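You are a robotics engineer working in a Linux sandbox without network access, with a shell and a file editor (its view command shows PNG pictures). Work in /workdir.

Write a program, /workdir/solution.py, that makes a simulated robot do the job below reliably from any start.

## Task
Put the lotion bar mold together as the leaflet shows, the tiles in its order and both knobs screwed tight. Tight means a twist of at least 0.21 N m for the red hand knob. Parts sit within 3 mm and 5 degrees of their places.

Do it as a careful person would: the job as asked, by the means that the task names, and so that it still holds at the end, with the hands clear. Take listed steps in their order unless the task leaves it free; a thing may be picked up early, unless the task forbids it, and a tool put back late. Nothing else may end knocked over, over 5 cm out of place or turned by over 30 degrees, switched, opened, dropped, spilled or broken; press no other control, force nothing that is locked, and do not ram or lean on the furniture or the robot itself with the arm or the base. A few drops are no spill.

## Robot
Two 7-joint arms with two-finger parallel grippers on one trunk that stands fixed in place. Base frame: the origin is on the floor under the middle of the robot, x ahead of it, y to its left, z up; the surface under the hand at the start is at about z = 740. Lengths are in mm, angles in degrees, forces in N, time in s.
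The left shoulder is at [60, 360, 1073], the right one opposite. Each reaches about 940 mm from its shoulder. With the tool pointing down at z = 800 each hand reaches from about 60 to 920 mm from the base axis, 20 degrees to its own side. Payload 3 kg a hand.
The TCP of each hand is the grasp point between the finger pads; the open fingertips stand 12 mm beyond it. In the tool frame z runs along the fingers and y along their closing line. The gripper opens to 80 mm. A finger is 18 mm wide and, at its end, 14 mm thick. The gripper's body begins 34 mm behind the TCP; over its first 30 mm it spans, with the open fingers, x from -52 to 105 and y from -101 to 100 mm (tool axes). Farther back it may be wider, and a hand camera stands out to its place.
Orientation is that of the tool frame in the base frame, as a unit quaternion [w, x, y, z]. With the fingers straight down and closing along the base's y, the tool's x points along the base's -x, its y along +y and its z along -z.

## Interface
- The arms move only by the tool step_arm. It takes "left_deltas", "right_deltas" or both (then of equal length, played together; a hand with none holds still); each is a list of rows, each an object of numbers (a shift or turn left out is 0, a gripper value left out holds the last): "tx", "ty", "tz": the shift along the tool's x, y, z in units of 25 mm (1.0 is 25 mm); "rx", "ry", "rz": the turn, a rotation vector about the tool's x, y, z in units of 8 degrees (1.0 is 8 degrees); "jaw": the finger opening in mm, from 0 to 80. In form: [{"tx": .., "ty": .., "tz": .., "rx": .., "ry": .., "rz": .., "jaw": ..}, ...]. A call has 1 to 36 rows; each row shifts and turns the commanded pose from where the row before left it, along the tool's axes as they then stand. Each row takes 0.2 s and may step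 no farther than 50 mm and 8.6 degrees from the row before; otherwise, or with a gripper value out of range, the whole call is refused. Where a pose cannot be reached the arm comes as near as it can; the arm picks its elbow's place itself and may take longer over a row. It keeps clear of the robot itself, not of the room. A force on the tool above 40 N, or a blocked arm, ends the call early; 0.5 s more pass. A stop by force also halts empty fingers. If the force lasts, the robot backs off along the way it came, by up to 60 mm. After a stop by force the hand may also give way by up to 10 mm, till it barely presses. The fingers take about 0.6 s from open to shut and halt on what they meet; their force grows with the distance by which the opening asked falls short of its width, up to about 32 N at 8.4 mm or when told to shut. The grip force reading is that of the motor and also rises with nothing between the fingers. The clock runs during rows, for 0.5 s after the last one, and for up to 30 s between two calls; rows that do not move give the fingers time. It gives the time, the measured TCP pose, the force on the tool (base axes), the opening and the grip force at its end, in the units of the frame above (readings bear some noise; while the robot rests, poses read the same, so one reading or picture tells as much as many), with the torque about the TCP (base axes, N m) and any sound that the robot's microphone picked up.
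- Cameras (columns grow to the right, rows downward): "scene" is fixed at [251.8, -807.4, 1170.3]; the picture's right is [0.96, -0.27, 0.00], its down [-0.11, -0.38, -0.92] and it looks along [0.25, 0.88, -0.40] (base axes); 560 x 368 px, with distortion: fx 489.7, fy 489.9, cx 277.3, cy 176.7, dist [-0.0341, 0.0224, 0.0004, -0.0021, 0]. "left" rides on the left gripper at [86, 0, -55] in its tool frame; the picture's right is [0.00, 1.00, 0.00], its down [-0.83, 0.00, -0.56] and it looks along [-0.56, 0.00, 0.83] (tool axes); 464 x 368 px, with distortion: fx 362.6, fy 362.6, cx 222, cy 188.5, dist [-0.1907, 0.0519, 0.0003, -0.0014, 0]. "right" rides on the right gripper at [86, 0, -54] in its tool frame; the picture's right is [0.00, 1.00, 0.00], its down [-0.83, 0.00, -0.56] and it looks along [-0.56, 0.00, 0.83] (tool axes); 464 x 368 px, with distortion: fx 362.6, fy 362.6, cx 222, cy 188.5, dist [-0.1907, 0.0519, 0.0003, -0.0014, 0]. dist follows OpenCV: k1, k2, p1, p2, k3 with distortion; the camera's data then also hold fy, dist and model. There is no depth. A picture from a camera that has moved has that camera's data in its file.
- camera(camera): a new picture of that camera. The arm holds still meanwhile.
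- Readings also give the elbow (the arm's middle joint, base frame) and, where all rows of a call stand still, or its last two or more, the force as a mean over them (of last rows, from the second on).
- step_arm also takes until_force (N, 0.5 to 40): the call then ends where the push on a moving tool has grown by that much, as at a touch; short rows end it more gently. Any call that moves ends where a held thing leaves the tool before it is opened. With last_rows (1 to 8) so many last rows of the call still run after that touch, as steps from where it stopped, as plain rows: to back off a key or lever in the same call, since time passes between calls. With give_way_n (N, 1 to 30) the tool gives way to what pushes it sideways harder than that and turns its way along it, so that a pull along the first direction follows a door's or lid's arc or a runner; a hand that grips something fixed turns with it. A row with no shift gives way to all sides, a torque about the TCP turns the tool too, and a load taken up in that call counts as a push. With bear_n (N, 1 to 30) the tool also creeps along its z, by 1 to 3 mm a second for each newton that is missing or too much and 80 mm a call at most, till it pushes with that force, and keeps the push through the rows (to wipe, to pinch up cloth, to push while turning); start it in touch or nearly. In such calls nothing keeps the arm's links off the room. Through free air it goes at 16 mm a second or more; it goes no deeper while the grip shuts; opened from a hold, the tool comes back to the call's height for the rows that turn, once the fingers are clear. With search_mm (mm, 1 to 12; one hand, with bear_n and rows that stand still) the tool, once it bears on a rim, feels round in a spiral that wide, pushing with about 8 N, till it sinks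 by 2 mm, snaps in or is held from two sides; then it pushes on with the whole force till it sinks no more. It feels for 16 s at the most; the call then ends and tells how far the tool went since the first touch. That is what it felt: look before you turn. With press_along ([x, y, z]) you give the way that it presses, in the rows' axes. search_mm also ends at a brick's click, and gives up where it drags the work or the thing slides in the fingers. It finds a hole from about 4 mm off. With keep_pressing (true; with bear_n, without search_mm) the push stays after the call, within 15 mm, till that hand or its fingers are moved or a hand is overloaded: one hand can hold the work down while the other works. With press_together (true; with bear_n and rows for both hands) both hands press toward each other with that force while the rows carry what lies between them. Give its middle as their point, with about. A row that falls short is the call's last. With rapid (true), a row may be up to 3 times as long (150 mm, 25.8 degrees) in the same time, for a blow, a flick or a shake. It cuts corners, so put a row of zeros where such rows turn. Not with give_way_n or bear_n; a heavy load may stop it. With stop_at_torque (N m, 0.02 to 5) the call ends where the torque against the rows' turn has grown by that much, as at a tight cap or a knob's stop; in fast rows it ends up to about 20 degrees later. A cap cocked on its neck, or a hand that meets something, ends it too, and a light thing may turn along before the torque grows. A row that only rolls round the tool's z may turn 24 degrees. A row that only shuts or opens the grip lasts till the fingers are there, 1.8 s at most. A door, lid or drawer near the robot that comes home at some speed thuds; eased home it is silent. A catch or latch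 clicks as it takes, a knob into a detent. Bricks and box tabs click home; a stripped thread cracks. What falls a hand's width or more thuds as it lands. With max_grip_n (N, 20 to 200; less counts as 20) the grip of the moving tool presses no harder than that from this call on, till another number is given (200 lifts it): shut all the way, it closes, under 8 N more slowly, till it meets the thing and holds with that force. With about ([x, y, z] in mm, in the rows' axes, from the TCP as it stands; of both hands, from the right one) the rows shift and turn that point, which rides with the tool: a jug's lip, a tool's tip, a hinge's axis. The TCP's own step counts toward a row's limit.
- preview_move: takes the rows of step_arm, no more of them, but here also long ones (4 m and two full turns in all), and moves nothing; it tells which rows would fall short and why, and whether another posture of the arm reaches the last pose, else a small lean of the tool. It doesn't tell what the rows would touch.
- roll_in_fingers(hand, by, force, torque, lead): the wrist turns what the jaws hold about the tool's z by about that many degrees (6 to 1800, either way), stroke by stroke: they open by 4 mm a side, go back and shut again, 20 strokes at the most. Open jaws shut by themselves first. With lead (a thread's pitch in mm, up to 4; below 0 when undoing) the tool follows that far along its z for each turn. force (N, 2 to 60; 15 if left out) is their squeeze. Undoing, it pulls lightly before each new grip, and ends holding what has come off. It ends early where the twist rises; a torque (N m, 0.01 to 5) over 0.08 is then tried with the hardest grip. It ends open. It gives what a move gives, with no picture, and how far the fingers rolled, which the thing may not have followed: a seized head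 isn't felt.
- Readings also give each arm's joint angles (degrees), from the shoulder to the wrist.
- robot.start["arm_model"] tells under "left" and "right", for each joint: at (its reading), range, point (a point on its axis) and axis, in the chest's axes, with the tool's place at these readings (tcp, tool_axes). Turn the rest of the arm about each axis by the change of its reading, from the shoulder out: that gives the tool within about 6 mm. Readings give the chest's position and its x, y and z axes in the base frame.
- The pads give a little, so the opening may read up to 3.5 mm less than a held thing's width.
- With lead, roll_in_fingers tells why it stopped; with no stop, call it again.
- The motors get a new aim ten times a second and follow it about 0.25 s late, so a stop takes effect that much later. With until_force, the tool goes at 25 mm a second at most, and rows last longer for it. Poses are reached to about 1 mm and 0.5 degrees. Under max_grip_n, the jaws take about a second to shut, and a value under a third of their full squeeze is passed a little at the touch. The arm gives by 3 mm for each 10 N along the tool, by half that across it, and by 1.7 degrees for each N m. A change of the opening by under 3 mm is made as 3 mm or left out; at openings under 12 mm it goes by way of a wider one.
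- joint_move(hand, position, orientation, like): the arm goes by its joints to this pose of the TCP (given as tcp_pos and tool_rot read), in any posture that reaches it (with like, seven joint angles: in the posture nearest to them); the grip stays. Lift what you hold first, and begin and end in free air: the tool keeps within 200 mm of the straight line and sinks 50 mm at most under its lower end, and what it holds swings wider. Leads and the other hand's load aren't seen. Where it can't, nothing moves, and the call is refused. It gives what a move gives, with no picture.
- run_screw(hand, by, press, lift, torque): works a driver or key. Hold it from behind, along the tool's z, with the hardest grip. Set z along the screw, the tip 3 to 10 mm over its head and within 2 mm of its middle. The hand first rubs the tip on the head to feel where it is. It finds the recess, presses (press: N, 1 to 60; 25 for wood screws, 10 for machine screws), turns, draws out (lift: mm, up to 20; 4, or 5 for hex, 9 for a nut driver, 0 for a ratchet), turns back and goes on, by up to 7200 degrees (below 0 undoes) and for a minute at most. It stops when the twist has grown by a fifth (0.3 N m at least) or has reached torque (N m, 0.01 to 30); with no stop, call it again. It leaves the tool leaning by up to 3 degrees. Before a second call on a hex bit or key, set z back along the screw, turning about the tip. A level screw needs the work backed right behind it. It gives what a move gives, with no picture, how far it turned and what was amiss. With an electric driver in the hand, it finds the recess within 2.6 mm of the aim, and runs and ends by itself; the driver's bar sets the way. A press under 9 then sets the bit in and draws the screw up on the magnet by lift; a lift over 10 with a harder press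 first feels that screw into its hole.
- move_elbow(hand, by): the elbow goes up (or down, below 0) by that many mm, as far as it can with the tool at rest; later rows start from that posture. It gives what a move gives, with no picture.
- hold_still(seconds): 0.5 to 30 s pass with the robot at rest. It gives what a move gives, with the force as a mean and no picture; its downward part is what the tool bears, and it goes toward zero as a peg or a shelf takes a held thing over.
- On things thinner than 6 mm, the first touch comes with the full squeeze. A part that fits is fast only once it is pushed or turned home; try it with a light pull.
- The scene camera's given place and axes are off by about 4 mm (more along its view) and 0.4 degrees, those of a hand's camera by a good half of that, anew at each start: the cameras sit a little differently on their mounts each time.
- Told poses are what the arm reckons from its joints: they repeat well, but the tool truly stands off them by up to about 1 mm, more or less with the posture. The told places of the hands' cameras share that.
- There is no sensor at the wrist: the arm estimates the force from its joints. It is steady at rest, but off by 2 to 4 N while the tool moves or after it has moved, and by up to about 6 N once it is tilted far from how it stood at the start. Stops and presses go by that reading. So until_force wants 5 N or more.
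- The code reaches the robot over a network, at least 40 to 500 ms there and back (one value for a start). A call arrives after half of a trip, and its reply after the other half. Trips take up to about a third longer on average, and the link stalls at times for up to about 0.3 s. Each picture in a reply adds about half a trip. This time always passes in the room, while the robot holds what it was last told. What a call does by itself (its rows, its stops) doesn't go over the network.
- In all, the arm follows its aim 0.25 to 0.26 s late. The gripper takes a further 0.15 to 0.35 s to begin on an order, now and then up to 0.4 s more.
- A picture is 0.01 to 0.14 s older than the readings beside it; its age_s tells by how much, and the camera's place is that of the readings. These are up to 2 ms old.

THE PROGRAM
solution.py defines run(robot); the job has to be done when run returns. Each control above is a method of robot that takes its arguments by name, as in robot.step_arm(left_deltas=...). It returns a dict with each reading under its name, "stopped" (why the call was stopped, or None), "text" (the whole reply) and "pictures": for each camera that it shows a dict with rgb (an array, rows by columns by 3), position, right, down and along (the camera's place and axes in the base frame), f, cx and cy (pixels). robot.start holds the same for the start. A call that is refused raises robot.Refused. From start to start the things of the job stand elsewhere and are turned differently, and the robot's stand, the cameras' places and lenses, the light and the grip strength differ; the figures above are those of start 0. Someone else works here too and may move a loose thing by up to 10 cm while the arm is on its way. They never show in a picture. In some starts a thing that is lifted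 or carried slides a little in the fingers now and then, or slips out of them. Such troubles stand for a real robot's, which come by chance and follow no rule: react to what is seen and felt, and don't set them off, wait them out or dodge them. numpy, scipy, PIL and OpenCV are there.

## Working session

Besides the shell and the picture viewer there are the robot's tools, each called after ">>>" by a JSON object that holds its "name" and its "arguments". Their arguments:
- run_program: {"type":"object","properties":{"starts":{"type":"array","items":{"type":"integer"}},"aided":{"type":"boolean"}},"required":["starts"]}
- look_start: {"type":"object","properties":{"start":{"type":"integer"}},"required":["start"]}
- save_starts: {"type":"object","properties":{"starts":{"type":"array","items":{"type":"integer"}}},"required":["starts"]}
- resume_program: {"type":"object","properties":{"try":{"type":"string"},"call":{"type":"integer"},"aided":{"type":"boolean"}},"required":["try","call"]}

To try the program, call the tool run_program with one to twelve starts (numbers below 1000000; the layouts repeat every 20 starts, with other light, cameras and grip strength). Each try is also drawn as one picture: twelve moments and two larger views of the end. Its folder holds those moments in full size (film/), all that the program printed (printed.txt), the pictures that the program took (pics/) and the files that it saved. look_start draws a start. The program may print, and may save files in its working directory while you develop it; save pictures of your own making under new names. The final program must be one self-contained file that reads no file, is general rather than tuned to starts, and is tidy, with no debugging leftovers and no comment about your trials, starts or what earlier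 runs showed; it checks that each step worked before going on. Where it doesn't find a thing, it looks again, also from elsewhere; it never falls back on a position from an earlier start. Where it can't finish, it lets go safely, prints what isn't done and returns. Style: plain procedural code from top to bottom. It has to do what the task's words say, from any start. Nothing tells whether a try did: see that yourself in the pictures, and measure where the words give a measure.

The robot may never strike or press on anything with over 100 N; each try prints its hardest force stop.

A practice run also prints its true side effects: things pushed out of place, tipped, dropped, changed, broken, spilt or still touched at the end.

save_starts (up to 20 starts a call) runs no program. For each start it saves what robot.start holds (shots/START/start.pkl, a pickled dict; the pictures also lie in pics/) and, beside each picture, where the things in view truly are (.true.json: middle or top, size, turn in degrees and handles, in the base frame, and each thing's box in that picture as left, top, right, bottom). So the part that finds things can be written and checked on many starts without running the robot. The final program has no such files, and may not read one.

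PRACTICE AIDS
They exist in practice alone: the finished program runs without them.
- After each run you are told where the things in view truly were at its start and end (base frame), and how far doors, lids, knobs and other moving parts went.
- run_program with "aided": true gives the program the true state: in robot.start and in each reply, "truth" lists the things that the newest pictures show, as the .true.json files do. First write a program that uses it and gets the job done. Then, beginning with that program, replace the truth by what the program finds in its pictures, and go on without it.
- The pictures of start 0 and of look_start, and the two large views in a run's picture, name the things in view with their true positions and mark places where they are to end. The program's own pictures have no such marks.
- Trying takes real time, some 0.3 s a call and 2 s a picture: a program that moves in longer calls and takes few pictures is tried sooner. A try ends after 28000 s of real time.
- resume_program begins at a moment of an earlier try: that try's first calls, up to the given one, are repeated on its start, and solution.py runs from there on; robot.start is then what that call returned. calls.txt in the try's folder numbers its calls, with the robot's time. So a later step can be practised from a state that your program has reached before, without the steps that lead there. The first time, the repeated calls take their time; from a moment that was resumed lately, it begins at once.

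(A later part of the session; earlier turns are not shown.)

```bash
cd /workdir && ls && cat build.sh && wc -l src/* && md5sum solution.py solution_v48.py
```

```text
build.sh
dev_log.py
dv.py
ed.py
endpics.py
ev.py
geo.py
lg.sh
lib0.py
lint.py
lr.sh
mos.py
ov.py
ov2.py
par.sh
pics
plain_ev.py
res.py
res.sh
rl.sh
runs
seq.py
sheet.py
shots
show.py
solution.py
solution_v48.py
src
src_v20
src_v24
src_v28
src_v30
src_v36
src_v42
src_v45
src_v46
src_v48
st.py
start0
t_111.py
t_111b.py
t_133.py
t_85.py
t_cal.py
t_col.py
t_d2.py
t_drag.py
t_endon.py
t_fall.py
t_fall2.py
t_find.py
t_fing.py
t_fing2.py
t_flat.py
t_fr.py
t_geo.py
t_held.py
t_held2.py
t_hit.py
t_ho.py
t_inspect.py
t_k3.py
t_k4.py
t_k5.py
t_knob.py
t_knob2.py
t_knobs.py
t_lineup.py
t_lineup2.py
t_load.py
t_misfit.py
t_mold.py
t_pick.py
t_plain.py
t_plan.py
t_recess.py
t_recess2.py
t_recess3.py
t_rescue.py
t_rest.py
t_rolls.py
t_same.py
t_spot.py
t_turn.py
t_why.py
t_z.py
tidy1.py
tidy2.py
tmp
x_drop.py
x_first.py
x_hands.py
x_knobs.py
x_slide.py
x_survey.py
x_tiles.py
x_torque.py
x_twist.py
#!/bin/bash
# usage: build.sh [extra files]  -> solution.py
cd /workdir; cat src/[a-z]_*.py "$@" > solution.py
   90 src/a_geom.py
  216 src/b_models.py
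  187 src/c_fit.py
  242 src/d_find.py
   73 src/e_arm.py
  142 src/f_room.py
  236 src/g_grip.py
  370 src/h_measure.py
  413 src/i_job.py
 1969 total
a77725f04fe525f625fd4e22c78c3b50  solution.py
514b681c45687737aa8564fa33084b94  solution_v48.py
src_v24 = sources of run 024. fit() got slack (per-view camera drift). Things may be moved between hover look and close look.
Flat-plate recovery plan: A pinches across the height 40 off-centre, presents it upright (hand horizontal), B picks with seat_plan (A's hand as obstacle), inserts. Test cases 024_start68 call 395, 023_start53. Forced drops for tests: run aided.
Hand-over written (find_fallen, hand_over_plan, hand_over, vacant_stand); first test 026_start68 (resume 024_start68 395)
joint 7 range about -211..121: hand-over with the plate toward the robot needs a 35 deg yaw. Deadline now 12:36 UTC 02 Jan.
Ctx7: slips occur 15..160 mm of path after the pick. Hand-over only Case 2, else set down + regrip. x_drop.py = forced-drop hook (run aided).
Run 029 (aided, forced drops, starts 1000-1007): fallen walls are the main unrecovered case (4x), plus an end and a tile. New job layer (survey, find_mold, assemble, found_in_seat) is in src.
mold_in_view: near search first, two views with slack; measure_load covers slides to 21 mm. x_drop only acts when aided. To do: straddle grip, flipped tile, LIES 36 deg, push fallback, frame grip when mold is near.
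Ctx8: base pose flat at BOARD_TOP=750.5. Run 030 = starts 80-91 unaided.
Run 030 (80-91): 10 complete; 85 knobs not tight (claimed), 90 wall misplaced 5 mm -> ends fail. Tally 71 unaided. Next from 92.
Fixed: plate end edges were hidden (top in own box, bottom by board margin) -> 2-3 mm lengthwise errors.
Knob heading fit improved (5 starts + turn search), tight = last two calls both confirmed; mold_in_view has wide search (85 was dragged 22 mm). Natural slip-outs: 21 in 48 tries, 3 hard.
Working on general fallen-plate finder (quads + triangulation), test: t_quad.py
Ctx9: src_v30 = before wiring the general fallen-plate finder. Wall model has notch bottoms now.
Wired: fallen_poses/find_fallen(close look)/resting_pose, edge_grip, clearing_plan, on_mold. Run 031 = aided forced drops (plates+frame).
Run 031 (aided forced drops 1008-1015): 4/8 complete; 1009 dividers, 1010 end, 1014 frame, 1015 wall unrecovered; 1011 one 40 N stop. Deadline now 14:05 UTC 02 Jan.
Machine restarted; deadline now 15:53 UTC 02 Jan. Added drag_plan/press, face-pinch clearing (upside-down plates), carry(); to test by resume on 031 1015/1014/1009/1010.
```

```bash
cd /workdir && diff -r src_v48 src | head -300
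```

```text
diff -r src_v48/a_geom.py src/a_geom.py
8c8
<   job    the arms, the things on the table, the board, the base and the tiles' order
---
>   job    the arms, the things on the table, the board, the base, the tiles' order and failed grips
diff -r src_v48/c_fit.py src/c_fit.py
79c79
<     """Edge points in sight, how the pixel across the edge changes with them, and the contrast across."""
---
>     """Points of edges in sight but not end-on, how the pixel across the edge moves with them, and the contrast."""
90c90,91
<     tangent /= np.maximum(size, 1e-9)[:, None]
---
>     keep = size > 0.25 * np.linalg.norm(slope[:, 0], axis=1)
>     points, pixels, slope, tangent = points[keep], pixels[keep], slope[keep], tangent[keep] / size[keep, None]
102d102
<         probes["contrast"] *= (size > 0.25 * np.linalg.norm(slope[:, 0], axis=1))[:, None]
diff -r src_v48/d_find.py src/d_find.py
227c227
<     """Poses at which a larger part may lie or lean, the likeliest first."""
---
>     """Poses at which a part may lie or lean, the likeliest first; for a tile or knob they give only its place."""
228a229,234
>     if kind in LIES:
>         picture = overhead(views, colour, BOARD_TOP + 20, (), pictures)
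>         patches, _ = ndimage.label(picture > 0.1)
>         small = np.bincount(patches.ravel())[patches] * CELL ** 2 < 7000
>         places = rectangles(picture * small, (26, 26), (0, 0), 3)
>         return [flat_pose(x, y, BOARD_TOP + 20 - MIDDLE[kind][2], yaw) for _, x, y, yaw in places]
diff -r src_v48/f_room.py src/f_room.py
118c118
<     """Takes the tool to goal, clear of the things. Tells whether it got there."""
---
>     """Takes the tool to goal, clear of the things; by the joints if the way is out of reach. Tells whether it did."""
121c121,125
<     return move(arm, *route(job, arm, goal))
---
>     there = move(arm, *route(job, arm, goal))
>     if not there and not arm["stopped"]:
>         swing(arm, goal)
>         there = move(arm, *route(job, arm, goal))
>     return there
diff -r src_v48/g_grip.py src/g_grip.py
45a46,52
> def approach(job, tool, width, others):
>     """A cost for gripping with the tool at this pose: for things near the hand, and for like grips that failed."""
>     errors = [difference(tool, failed) for failed in job["failed"]]
>     repeats = sum(length(error[:3]) < 25 and length(error[3:]) < 10 for error in errors)
>     return crowding(tool, width + PICK_GAP, others) + 4 * repeats
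> 
> 
60c67
<                 near = crowding(start, one["width"] + PICK_GAP, others)
---
>                 near = approach(job, start, one["width"], others)
95c102
<         first = back + effort(hand, start) + crowding(start, height + PICK_GAP, others) + part["trouble"][hand]
---
>         first = back + effort(hand, start) + approach(job, start, height, others) + part["trouble"][hand]
120c127
<             cost += crowding(start, one["width"] + PICK_GAP, others)
---
>             cost += approach(job, start, one["width"], others)
184c191
<             cost += crowding(start, one["width"] + PICK_GAP, others)
---
>             cost += approach(job, start, one["width"], others)
190,191c197,198
< def free_spot(job, arm, attitude):
<     """The tool's pose at which the load rests on the board with room around both; a plate, within both hands' reach."""
---
> def free_spots(job, arm, attitude):
>     """The tool's poses at which the load rests on the board, the best first; a plate, within both hands' reach."""
204,206c211,226
<     points = np.vstack([hand_points(min(arm["opening"] + 25, OPEN)), apply(arm["held"], INSIDE[part["kind"]])])
<     spots = [goal for cost, goal in sorted(spots, key=lambda spot: spot[0]) if cost < np.inf]
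<     return next((goal for goal in spots if room(apply(goal, points), others) > 9), spots[0])
---
>     return [goal for cost, goal in sorted(spots, key=lambda spot: spot[0]) if cost < np.inf]
> 
> 
> def free_spot(job, arm, attitude):
>     """The best spot with room around hand and load, if need be with the tool nearer to upright; else the roomiest."""
>     others, best = obstacles(job["things"], arm["load"], job["board"]), (-np.inf, None)
>     points = np.vstack([hand_points(min(arm["opening"] + 25, OPEN)), apply(arm["held"], INSIDE[arm["load"]["kind"]])])
>     for share in (1, 0.85, 0.5, 0):
>         for goal in free_spots(job, arm, turn(*share * rotation_vector(attitude))):
>             best = max(best, (room(apply(goal, points), others), goal), key=lambda pair: pair[0])
>             if best[0] > 9:
>                 break
>         if best[0] > 4 or lean(attitude) < 1:
>             break
>         arm["load"]["trouble"][arm["hand"]] += 2
>     return best[1]
diff -r src_v48/h_measure.py src/h_measure.py
344c344
<     """Looks closely at the places where a larger part may lie or lean. Tells whether it was at one of them."""
---
>     """Looks closely at the places where a part may lie or lean. Tells whether it was at one of them."""
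365c365
<         while kind not in LIES and missing(job, kind, colour):
---
>         while missing(job, kind, colour):
diff -r src_v48/i_job.py src/i_job.py
269c269
<     misses, dragged, done = 0, np.zeros(3), len(seated(job))
---
>     misses, dragged, done, job["failed"] = 0, np.zeros(3), len(seated(job)), []
286a287
>             tool = plan["part"]["pose"] @ plan["grip"]
288a290
>             job["failed"] += [tool] if outcome == "lost" else []
402c404
<            "rounds": 0}
---
>            "rounds": 0, "failed": []}
```

```bash
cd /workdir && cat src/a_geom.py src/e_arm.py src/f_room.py
```

```text
"""Puts the lotion bar mold together: tiles, walls, ends, dividers, clamp frame, knobs.

Every part is found by its colour, and measured by fitting its edges to the hand cameras'
pictures: before it is gripped, in the hand over its seat, and after it is let go.
Lengths are in mm and angles in degrees. A pose is a 4 x 4 matrix.

The state is kept in plain dicts:
  job    the arms, the things on the table, the board, the base, the tiles' order and failed grips
  arm    the last readings, the pose aimed at, the load and its pose in the hand ("held")
  thing  its kind, colour and pose; once it is fitted, its seat: its pose on the base
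  plan   an arm, a part, a grip and where the part is to go
"""
import itertools

import cv2
import numpy as np
from scipy import ndimage
from scipy.spatial.transform import Rotation


# ---------------------------------------------------------------- poses

def shift(x=0.0, y=0.0, z=0.0):
    pose = np.eye(4)
    pose[:3, 3] = x, y, z
    return pose


def turn(x=0.0, y=0.0, z=0.0):
    """The pose that turns by this rotation vector."""
    pose = np.eye(4)
    pose[:3, :3] = Rotation.from_rotvec([x, y, z], degrees=True).as_matrix()
    return pose


def inverse(pose):
    back = np.eye(4)
    back[:3, :3] = pose[:3, :3].T
    back[:3, 3] = -pose[:3, :3].T @ pose[:3, 3]
    return back


def apply(pose, points):
    return np.asarray(points, float) @ pose[:3, :3].T + pose[:3, 3]


def rotation_vector(pose):
    return Rotation.from_matrix(pose[:3, :3]).as_rotvec(degrees=True)


def difference(pose, other):
    """Shift and turn that lead from other to pose, in base axes."""
    return np.r_[pose[:3, 3] - other[:3, 3], rotation_vector(pose @ inverse(other))]


def nudged(pose, step):
    """The pose shifted and turned about its own origin, in base axes."""
    moved = turn(*step[3:]) @ pose
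    moved[:3, 3] = pose[:3, 3] + step[:3]
    return moved


def heading(pose):
    """The direction of the pose's x, seen from above."""
    return np.degrees(np.arctan2(pose[1, 0], pose[0, 0]))


def lean(pose):
    """The angle between the pose's z and the vertical."""
    return np.degrees(np.arccos(np.clip(pose[2, 2], -1, 1)))


def wrapped(angle, period=360.0):
    """The angle nearest to 0 that differs from this one by whole periods."""
    return (angle + period / 2) % period - period / 2


def flat_pose(x, y, z, yaw):
    return shift(x, y, z) @ turn(z=yaw)


def length(vector):
    return float(np.linalg.norm(vector))


def apart(pose, other):
    """The distance between two poses, seen from above."""
    return length(pose[:2, 3] - other[:2, 3])


# ---------------------------------------------------------------- moving an arm
# An arm's poses are kept as its camera reckons them; "aim" is the pose last commanded.

DOWN = turn(y=180)
SIDE = {"left": 1, "right": -1}
OPEN = 80.0


def tool_pose(x, y, z, yaw=0.0, tilt=0.0):
    """Fingers down. At yaw 0 the camera is on the robot's side; tilt raises it."""
    return flat_pose(x, y, z, yaw) @ turn(y=tilt) @ DOWN


def take_reading(arm, reply):
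    hand = arm["hand"]
    w, x, y, z = reply[hand + "_tool_rot"]
    arm["pose"] = shift(*(reply[hand + "_tcp_pos"] + arm["offset"]))
    arm["pose"][:3, :3] = Rotation.from_quat([x, y, z, w]).as_matrix()
    arm["opening"], arm["force"] = reply[hand + "_width"], np.array(reply[hand + "_ft_force"])
    arm["joints"], arm["stopped"] = reply[hand + "_joint angles"], reply["stopped"]


def new_arm(robot, hand):
    """An arm's state; offset leads from the told pose of the tool to the one that its camera reckons."""
    told = make_view(robot.start["pictures"][hand], OPEN, MOUNT)["tool"][:3, 3]
    arm = {"robot": robot, "hand": hand, "offset": told - robot.start[hand + "_tcp_pos"], "mount": MOUNT,
           "gain": 1.0, "load": None, "held": None}
    take_reading(arm, robot.start)
    arm["aim"] = arm["pose"]
    return arm


def between(start, goal, pace):
    """Poses from start to goal, at most pace mm and 8 degrees apart."""
    step = difference(goal, start)
    count = max(1, int(np.ceil(max(length(step[:3]) / pace, length(step[3:]) / 8))))
    return [nudged(start, step * (i + 1) / count) for i in range(count)]


def rows_through(poses):
    """The rows of step_arm that lead from pose to pose."""
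    rows = []
    for here, there in zip(poses, poses[1:]):
        local = inverse(here) @ there
        values = np.r_[local[:3, 3] / 25, rotation_vector(local) / 8]
        rows.append(dict(zip(("tx", "ty", "tz", "rx", "ry", "rz"), values.tolist())))
    return rows


def move(arm, *path, jaw=None, pace=40.0, rest=1, **options):
    """Sets the fingers, moves through the poses, then rests for some rows. Tells whether the tool got there."""
    poses = [arm["aim"]] * (1 if jaw is None else 2)
    for goal in path:
        if not np.allclose(goal, poses[-1]):
            poses += between(poses[-1], goal, pace)
    rows = rows_through(poses) + [{} for _ in range(max(rest, len(poses) == 1))]
    if jaw is not None:
        rows[0] = {"jaw": float(jaw)}
    for first in range(0, len(rows), 36):
        take_reading(arm, arm["robot"].step_arm(**{arm["hand"] + "_deltas": rows[first:first + 36]}, **options))
        miss = difference(arm["pose"], poses[min(first + 36, len(poses) - 1)])
        if arm["stopped"] or length(miss[:3]) > 6 or length(miss[3:]) > 3:
            arm["aim"] = arm["pose"]
            return False
    arm["aim"] = nudged(poses[-1], 0.5 * miss)
    return True


def look(arm):
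    picture = arm["robot"].camera(camera=arm["hand"])["pictures"][arm["hand"]]
    return make_view(picture, arm["opening"], arm["mount"], arm["gain"])


# ---------------------------------------------------------------- reach and room for the hand

FLOOR, HOVER, HIGH = TABLE + 72, TABLE + 110, TABLE + 220
UPPER_ARM, FOREARM, REACH = 327.0, 393.0, 700.0
# points on a finger, from the face of its pad, and on the rest of the hand, in the tool frame
FINGER = np.vstack([skin((-9, 9, 0, 14.5, -6, FINGERTIP), 3)]
                   + [skin((-10, 10, 6, 16 + 0.66 * (-6 - z), z, z + 1), 4) for z in (-10, -14, -18, -22, -28)])
PALM = np.vstack([skin((-22, 22, -101, 101, -70, -34), 7), skin((-53, -22, -40, 40, -70, -44), 7),
                  skin((22, 112, -25, 25, -70, -50), 7), skin((-60, 112, -101, 101, -130, -70), 20),
                  skin((-60, 60, -60, 60, -260, -130), 20)])


def hand_points(opening):
    finger = FINGER + (0, opening / 2, 0)
    return np.vstack([finger, finger * (1, -1, 1), PALM])


def room(points, others, ground=TABLE):
    """The least distance, up to 30 mm, from points to the ground and the other (shape, pose) pairs."""
    least = min(30.0, points[:, 2].min() - ground)
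    for form, pose in others:
        local, boxes = apply(inverse(pose), points), form["boxes"]
        near = local[((local > boxes[:, :, 0].min(0) - 30) & (local < boxes[:, :, 1].max(0) + 30)).all(1), None]
        if len(near):
            out = np.maximum(boxes[:, :, 0] - near, near - boxes[:, :, 1])
            least = min(least, (np.linalg.norm(np.maximum(out, 0), axis=2) + np.minimum(out.max(2), 0)).min())
    return least


def bearing(hand, tool):
    """The direction from the shoulder in which the wrist is at the middle of its range."""
    return np.degrees(np.arctan2(tool[1, 3] - 360 * SIDE[hand], tool[0, 3] - 60)) - 45 * SIDE[hand]


def wrist_turn(hand, tool, about=0.0):
    """How far the wrist is turned from the middle of its range."""
    return about + wrapped(np.degrees(np.arctan2(-tool[0, 1], tool[1, 1])) - bearing(hand, tool) - about)


def cross(a, b):
    """Like np.cross, but quicker for single vectors."""
    return np.array([a[1] * b[2] - a[2] * b[1], a[2] * b[0] - a[0] * b[2], a[0] * b[1] - a[1] * b[0]])


def posture(hand, tool):
    """How far the arm stretches to hold the tool at a pose with its elbow up, and about which joint angles it has."""
    side, fingers = SIDE[hand], tool[:3, 2]
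    flange = tool[:3, 3] - 207 * fingers - (60, 360 * side, 1073)
    forearm = flange * (1, 1, 0) - (0, 0, 300)
    for _ in range(3):
        hinge = cross(forearm, fingers)
        hinge /= max(length(hinge), 1e-9)
        wrist = flange - 88 * cross(hinge, -fingers)
        stretch, azimuth = length(wrist), np.arctan2(wrist[1], wrist[0])
        rise = np.arcsin(wrist[2] / stretch)
        upper, lower = (np.arccos(np.clip((stretch ** 2 + a * a - b * b) / (2 * stretch * a), -1, 1))
                        for a, b in ((UPPER_ARM, FOREARM), (FOREARM, UPPER_ARM)))
        drop = lower - rise + 0.21
        forearm = np.array([np.cos(drop) * np.cos(azimuth), np.cos(drop) * np.sin(azimuth), -np.sin(drop)])
    level = np.array([-np.sin(azimuth), np.cos(azimuth), 0])
    joints = np.degrees([-side * azimuth, 1.315 - rise - upper, 0, upper + lower + 0.467,
                         -side * np.arctan2(cross(level, hinge) @ forearm, level @ hinge),
                         np.arccos(np.clip(forearm @ fingers, -1, 1)),
                         side * np.arctan2(cross(tool[:3, 1], hinge) @ fingers, tool[:3, 1] @ hinge)])
    joints[6] = wrapped(joints[6] + 45) - 45
    return stretch, joints


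def effort(hand, tool):
    """A cost for holding the tool at a pose: infinite out of reach, where the strain passes 1."""
    stretch, joints = posture(hand, tool)
    strain = max(0.0, (stretch - REACH) / 60 + 1, (joints[0] - 40) / 17, (joints[3] - 155) / 15,
                 (abs(joints[4]) - 20) / 50, (abs(joints[6] + 45) - 90) / 60)
    return np.inf if strain > 1 else 3 * strain ** 2 + abs(joints[6] + 45) / 90


def raised(pose, z):
    """The pose, lifted to the level z if it is lower."""
    return shift(z=max(0.0, z - pose[2, 3])) @ pose


def route(job, arm, goal):
    """The lowest way to goal that keeps hand and load clear and the wrist within its range."""
    points = hand_points(arm["opening"])[::4]
    if arm["load"]:
        points = np.vstack([points, apply(arm["held"], SHAPES[arm["load"]["kind"]]["points"][::4])])
    others = obstacles(job["things"], arm["load"])
    lowest = FLOOR - min((points @ pose[2, :3]).min() for pose in (arm["aim"], goal))
    best = (-np.inf,)
    for back, rise in itertools.product((0, 60, 120, 180), (0, 25, 50, 100)):
        first, last = raised(arm["aim"], lowest + rise), raised(goal, lowest + rise)
        yaws = [bearing(arm["hand"], pose) + wrist_turn(arm["hand"], pose, about)
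                for pose, about in ((first, SIDE[arm["hand"]] * (arm["joints"][6] + 45)), (last, 0))]
        middle = nudged(first, np.r_[last[:3, 3] - first[:3, 3], 0, 0, yaws[1] - yaws[0]] / 2)
        way = [first, *([shift(-back) @ pose for pose in (first, middle, last)] if back else [middle]), last]
        space = min(room(apply(pose, points), others) for a, b in zip(way, way[1:]) for pose in between(a, b, 20))
        best = max(best, (space, way), key=lambda pair: pair[0])
        if space > 16:
            break
    return best[1] + [goal]


def swing(arm, goal):
    """Rises, and goes by the joints to high over goal, which also brings the elbow back over the arm's line."""
    hand, goal = arm["hand"], raised(goal, HIGH)
    if arm["aim"][2, 3] < HIGH - 10:
        move(arm, raised(arm["aim"], HIGH), rest=0)
    x, y, z, w = Rotation.from_matrix(goal[:3, :3]).as_quat().tolist()
    try:
        take_reading(arm, arm["robot"].joint_move(hand=hand, position=(goal[:3, 3] - arm["offset"]).tolist(),
                                                  orientation=[w, x, y, z], like=posture(hand, goal)[1].tolist()))
    except arm["robot"].Refused:
        return
    arm["aim"] = arm["pose"]


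def go(job, arm, goal):
    """Takes the tool to goal, clear of the things; by the joints if the way is out of reach. Tells whether it did."""
    if arm["load"] is None and (max(arm["pose"][2, 3], goal[2, 3]) > HIGH + 40 or abs(arm["joints"][2]) > 30):
        swing(arm, goal)
    there = move(arm, *route(job, arm, goal))
    if not there and not arm["stopped"]:
        swing(arm, goal)
        there = move(arm, *route(job, arm, goal))
    return there


def park(job, arm):
    """Takes the hand up and aside."""
    rest = tool_pose(400, 380 * SIDE[arm["hand"]], 1060)
    if length(difference(arm["pose"], rest)[:3]) > 20:
        go(job, arm, rest)


def travel(job, arm, goal, jaw=None):
    """Takes the other arm out of the way unless it holds something, and this one to goal; there it sets the fingers."""
    for other in job["arms"]:
        if other is not arm and other["load"] is None:
            park(job, other)
    return go(job, arm, goal) and (jaw is None or abs(arm["opening"] - jaw) < 3 or move(arm, jaw=jaw))
```

```bash
cd /workdir && cat src/g_grip.py
```

```text
# ---------------------------------------------------------------- choosing a grip
# A grip is the tool's pose in the part's frame.

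# the middle of a pair of faces with y across them, their distance, and half their sides
PINCHES = {"tile": [(shift(z=6) @ turn(z=90), 54, (17, 6)), (shift(z=6), 34, (27, 6))],
           "wall": [(shift(z=22), 8, (118, 22))], "end": [(shift(z=19), 8, (46, 19))],
           "divider": [(shift(z=19), 4, (46, 19))], "frame": [(shift(0, y, 4), 12, (100, 4)) for y in (-33, 33)],
           "knob": [(shift(z=12) @ turn(z=a), 32, (8, 5)) for a in range(0, 180, 30)]}
# along the tool's x, the best first: the camera has to see a tile's far edge and the end of the frame's window
OFFSETS = {"tile": (-2, 2, -6, 6, -10, 12, -16), "wall": (0,), "end": (0, -16, 16), "divider": (0, -8, 8),
           "frame": (36,), "knob": (0, -4, 4)}
PAD = np.array([(x, 0, z) for x in np.linspace(-8, 8, 5) for z in np.arange(-7.75, FINGERTIP, 0.5)])
TIP = np.array([(x, 0, FINGERTIP) for x in (-9, 9)])
# how much wider than a part the fingers stand before they grip it and after they let it go
PICK_GAP, RELEASE_GAP = 8.5, 6.0
HAND_OVER = (480, 0, TABLE + 260)


def grips(part):
    """Grips that the part offers as it lies, each with its cost, the cheapest first."""
    kind, found = part["kind"], []
    ground = bottom(kind, part["pose"])
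    for (pinch, width, half), flip, angle in itertools.product(PINCHES[kind], (0, 180), np.arange(0, 360, 7.5)):
        square = turn(z=flip) @ turn(y=angle) @ DOWN
        tool = part["pose"] @ pinch @ square
        tilt = 180 - lean(tool)
        if abs(tool[2, 1]) > 0.5 or tilt > 58:
            continue
        for offset, back in itertools.product(OFFSETS[kind], np.arange(-3.75, half[1] + 16, 1.5)):
            local = square @ shift(offset, 0, -back)
            grip = pinch @ local
            touching = (np.abs(apply(local, PAD)[:, ::2]) < half).all(1)
            cover = touching.mean() * 360 / (4 * min(half[0], 9) * min(half[1], 10))
            if cover > 0.3 and apply(part["pose"] @ grip, TIP)[:, 2].min() > ground + 1:
                cost = 9 * (1 - cover) + abs(offset - OFFSETS[kind][0]) / 8 + tilt / 10 - back / 20
                found.append({"cost": cost, "grip": grip, "width": width})
    return sorted(found, key=lambda one: one["cost"])


def crowding(tool, opening, others):
    """A cost for the hand's nearness to other things: infinite where it would touch."""
    space = room(apply(shift(z=2) @ tool, hand_points(min(opening, OPEN))), others)
    return np.inf if space < 0.8 else max(0.0, 4 - space) ** 2 / 2


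def approach(job, tool, width, others):
    """A cost for gripping with the tool at this pose: for things near the hand, and for like grips that failed."""
    errors = [difference(tool, failed) for failed in job["failed"]]
    repeats = sum(length(error[:3]) < 25 and length(error[3:]) < 10 for error in errors)
    return crowding(tool, width + PICK_GAP, others) + 4 * repeats


def seat_plan(job, part, seat, limit):
    """The cheapest way, under limit, to take the part to its seat in one grip."""
    others, best = obstacles(job["things"], part), {"cost": limit}
    seats = [seat @ turn(z=a) for a in range(0, 360, 30 if part["kind"] == "knob" else 180)]
    for one in grips(part):
        if one["cost"] >= best["cost"]:
            break
        if lean(one["grip"]) < (160 if part["kind"] == "knob" else 145):
            continue
        start, near = part["pose"] @ one["grip"], None
        for arm, turned in itertools.product(job["arms"], seats):
            end = job["base"]["pose"] @ turned @ one["grip"]
            cost = one["cost"] + effort(arm["hand"], start) + effort(arm["hand"], end) + part["trouble"][arm["hand"]]
            if cost < best["cost"] and near is None:
                near = approach(job, start, one["width"], others)
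            if cost < best["cost"] and cost + near < best["cost"]:
                cost += near + crowding(end, one["width"] + RELEASE_GAP, others)
                if cost < best["cost"]:
                    best = dict(one, cost=cost, arm=arm, part=part, seat=turned)
    return best if "arm" in best else None


def edge_grip(part, about, along, askew=0.0, tilt=0.0, back=0.0):
    """The grip across a fallen plate's edges, and by what angle it is askew.

    askew and tilt, from 0 to 1, lean the fingers from the plate's normal toward the vertical.
    """
    (_, thickness, height), up = PLATES[part["kind"]], (part["pose"] @ about)[2, :3]
    square = about @ shift(along, 0, height / 2) @ turn(x=90 * np.sign(up[1]))
    x, y, z = -(part["pose"] @ square)[2, :3]
    roll, pitch = -askew * np.arctan2(y, z), tilt * np.arcsin(x)
    depth = height / 2 * abs(np.sin(roll)) + thickness / 2 * np.cos(roll) - 0.3 - back
    grip = square @ turn(x=np.degrees(roll)) @ turn(y=np.degrees(pitch)) @ shift(z=depth - FINGERTIP)
    return grip, abs(np.degrees(roll))


def hand_over_plan(job, part, seat):
    """The cheapest way to pinch a fallen plate by its edges near one end, for the other hand to take by its faces.

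    Each hand can hold a plate upright by only one of its ends.
    """
    (_, thickness, height), others, best = PLATES[part["kind"]], obstacles(job["things"], part), {"cost": np.inf}
    pairs = itertools.permutations(job["arms"])
    for about, (giver, taker), back in itertools.product((turn(), turn(z=180)), pairs, (0, -3)):
        grip, _ = edge_grip(part, about, 40, back=back)
        take = about @ shift(-8, 0, height - 6) @ turn(y=-30) @ turn(x=180)
        start, hand = part["pose"] @ grip, giver["hand"]
        if np.sign((part["pose"] @ about)[2, 1]) == SIDE[hand] or lean(start) < 150:
            continue
        first = back + effort(hand, start) + approach(job, start, height, others) + part["trouble"][hand]
        for turned in (seat, seat @ turn(z=180)):
            end = job["base"]["pose"] @ turned @ take
            cost = first + effort(taker["hand"], end) + crowding(end, thickness + RELEASE_GAP, others)
            if cost < best["cost"]:
                best = {"cost": cost, "arm": giver, "part": part, "grip": grip, "width": height,
                        "shown": flat_pose(*HAND_OVER, 180) @ about @ grip,
                        "then": {"arm": taker, "part": part, "grip": take, "width": thickness, "seat": turned}}
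    return best if "arm" in best else None


def clearing_plan(job, part):
    """The cheapest way to pinch a fallen plate anyhow and set it down clear; if upside down, it is left to topple."""
    height, others, best = PLATES[part["kind"]][2], obstacles(job["things"], part), {"cost": np.inf}
    choices = [dict(one, attitude=turn(x=22 * (lean(one["grip"]) < 140))) for one in grips(part)[:150]]
    for about, along, askew, tilt, back in itertools.product((turn(), turn(z=180)), (0, -18, 18, 40, -40),
                                                             (0, 0.5, 1), (0, 1), (-3, 0, 1.5)):
        grip, angle = edge_grip(part, about, along, askew, tilt, back)
        cost = 3 + back + (angle / 15) ** 2 + (180 - lean(part["pose"] @ grip)) / 10 + abs(along) / 30
        if angle < 70:
            choices.append({"cost": cost, "grip": grip, "width": height, "attitude": turn()})
    for one, arm in itertools.product(choices, job["arms"]):
        start = part["pose"] @ one["grip"]
        cost = 15 + one["cost"] + effort(arm["hand"], start) + part["trouble"][arm["hand"]]
        if cost < best["cost"]:
            cost += approach(job, start, one["width"], others)
        if cost < best["cost"]:
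            best = dict(one, cost=cost, arm=arm, part=part, seat=None)
    return best if "arm" in best else None


def pressing(job, part, spot, way=(0, 0, 0)):
    """The least cost, with the arm and the tool's pose, for setting the shut fingers on a spot and moving that way."""
    others, options = obstacles(job["things"], part), []
    for arm, yaw in itertools.product(job["arms"], range(0, 360, 45)):
        tool = tool_pose(*spot + (0, 0, FINGERTIP), heading(part["pose"]) + yaw)
        cost = sum(effort(arm["hand"], pose) + crowding(pose, 0, others) for pose in (tool, shift(*way) @ tool))
        options.append((cost, arm, tool))
    return min(options, key=lambda option: option[0])


def drag_plan(job, part, seat, last):
    """The shortest free way, not like the last, to drag a larger part to where it can be gripped; else the longest."""
    kind, best = part["kind"], None
    others = obstacles([thing for thing in job["things"] if "stand" not in thing["kind"]], part, job["board"])
    points = apply(part["pose"], INSIDE[kind])
    depth = min(room(points, others, 0), 1.5)
    for far, angle in itertools.product((15, 30, 45, 70, 100), range(0, 360, 45)):
        way = far * turn(z=heading(part["pose"]) + angle)[:3, 0]
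        on_board = (np.abs(apply(inverse(job["board"]["pose"]), points.mean(0) + way)[:2]) < (320, 150)).all()
        if way @ last > 0.9 * far * length(last) or not on_board:
            continue
        if any(room(points + way * k / 6, others, 0) < depth - 1.5 for k in range(1, 7)):
            continue
        middle = points[np.linalg.norm(points - points.mean(0) - way / far, axis=1).argmin()]
        top = points[np.linalg.norm((points - middle)[:, :2], axis=1) < 12, 2].max() + 1.5
        cost, arm, tool = pressing(job, part, np.r_[middle[:2], top], way)
        if cost < np.inf:
            best = {"arm": arm, "part": part, "tool": tool, "way": way}
            there = dict(part, pose=shift(*way) @ part["pose"])
            after = dict(job, things=[there if thing is part else thing for thing in job["things"]])
            if clearing_plan(after, there) if kind in PLATES else seat_plan(after, there, seat, 6):
                break
    return best


def laid_down(kind, grip, attitude, level):
    """The tool's pose over the origin, turned by attitude from straight down, when its load touches the level."""
    return shift(z=level - bottom(kind, attitude @ DOWN @ inverse(grip))) @ attitude @ DOWN


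def regrip_plan(job, part):
    """The cheapest way to set the part down on a free spot, upright or at least a quarter turn nearer to it."""
    kind, others, best = part["kind"], obstacles(job["things"], part), {"cost": np.inf}
    wanted = 90 if lean(part["pose"]) > 135 else 0
    for one in grips(part):
        if one["cost"] >= best["cost"]:
            break
        start, points = part["pose"] @ one["grip"], hand_points(one["width"])
        cost, arm = min(((effort(arm["hand"], start) + part["trouble"][arm["hand"]], arm) for arm in job["arms"]),
                        key=lambda pair: pair[0])
        ends = []
        for tilt in np.arange(-40, 61, 2.5):
            tool = laid_down(kind, one["grip"], turn(y=tilt), 0)
            if (points @ tool[2, :3]).min() + tool[2, 3] > 2:
                ends.append(((lean(tool @ inverse(one["grip"])) - wanted) ** 2 / (10 if wanted else 20), tilt))
        short, tilt = min(ends, default=(np.inf, 0))
        cost += one["cost"] + short
        if cost < best["cost"]:
            cost += approach(job, start, one["width"], others)
        if cost < best["cost"]:
            best = dict(one, cost=cost, arm=arm, part=part, seat=None, attitude=turn(y=tilt))
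    return best if "arm" in best else None


def free_spots(job, arm, attitude):
    """The tool's poses at which the load rests on the board, the best first; a plate, within both hands' reach."""
    part, grip = arm["load"], inverse(arm["held"])
    hands = SIDE if part["kind"] in PLATES else [arm["hand"]]
    others = obstacles(job["things"], part, job["board"])
    tool = laid_down(part["kind"], grip, attitude, BOARD_TOP)
    x, y = (tool @ arm["held"])[:2, 3]
    halo, spots = skin((-40, 40, -40, 40, BOARD_TOP + 3, BOARD_TOP + 3), 8), []
    for u, v in itertools.product(range(-280, 281, 20), range(-110, 111, 20)):
        place = shift(*apply(job["board"]["pose"], (u, v, 0))[:2])
        cost = (30 - room(apply(place, halo), others, 0)) / 3 + length(place[:2, 3] - part["pose"][:2, 3]) / 150
        for yaw in range(0, 360, 30):
            goal = place @ turn(z=yaw) @ shift(-x, -y) @ tool
            spots.append((cost + sum(effort(hand, goal) for hand in hands), goal))
    return [goal for cost, goal in sorted(spots, key=lambda spot: spot[0]) if cost < np.inf]


def free_spot(job, arm, attitude):
    """The best spot with room around hand and load, if need be with the tool nearer to upright; else the roomiest."""
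    others, best = obstacles(job["things"], arm["load"], job["board"]), (-np.inf, None)
    points = np.vstack([hand_points(min(arm["opening"] + 25, OPEN)), apply(arm["held"], INSIDE[arm["load"]["kind"]])])
    for share in (1, 0.85, 0.5, 0):
        for goal in free_spots(job, arm, turn(*share * rotation_vector(attitude))):
            best = max(best, (room(apply(goal, points), others), goal), key=lambda pair: pair[0])
            if best[0] > 9:
                break
        if best[0] > 4 or lean(attitude) < 1:
            break
        arm["load"]["trouble"][arm["hand"]] += 2
    return best[1]


def vacant_stand(job, part):
    """The nearest stand for a part of this kind that no other part is in or on, or None."""
    rest = [thing for thing in job["things"] if thing["colour"] and thing is not part]
    stands = [thing for thing in job["things"] if thing["kind"] == part["kind"] + " stand"
              and all(apart(thing["pose"], other["pose"]) > 40 for other in rest)]
    return min(stands, key=lambda stand: apart(stand["pose"], part["pose"]), default=None)
```

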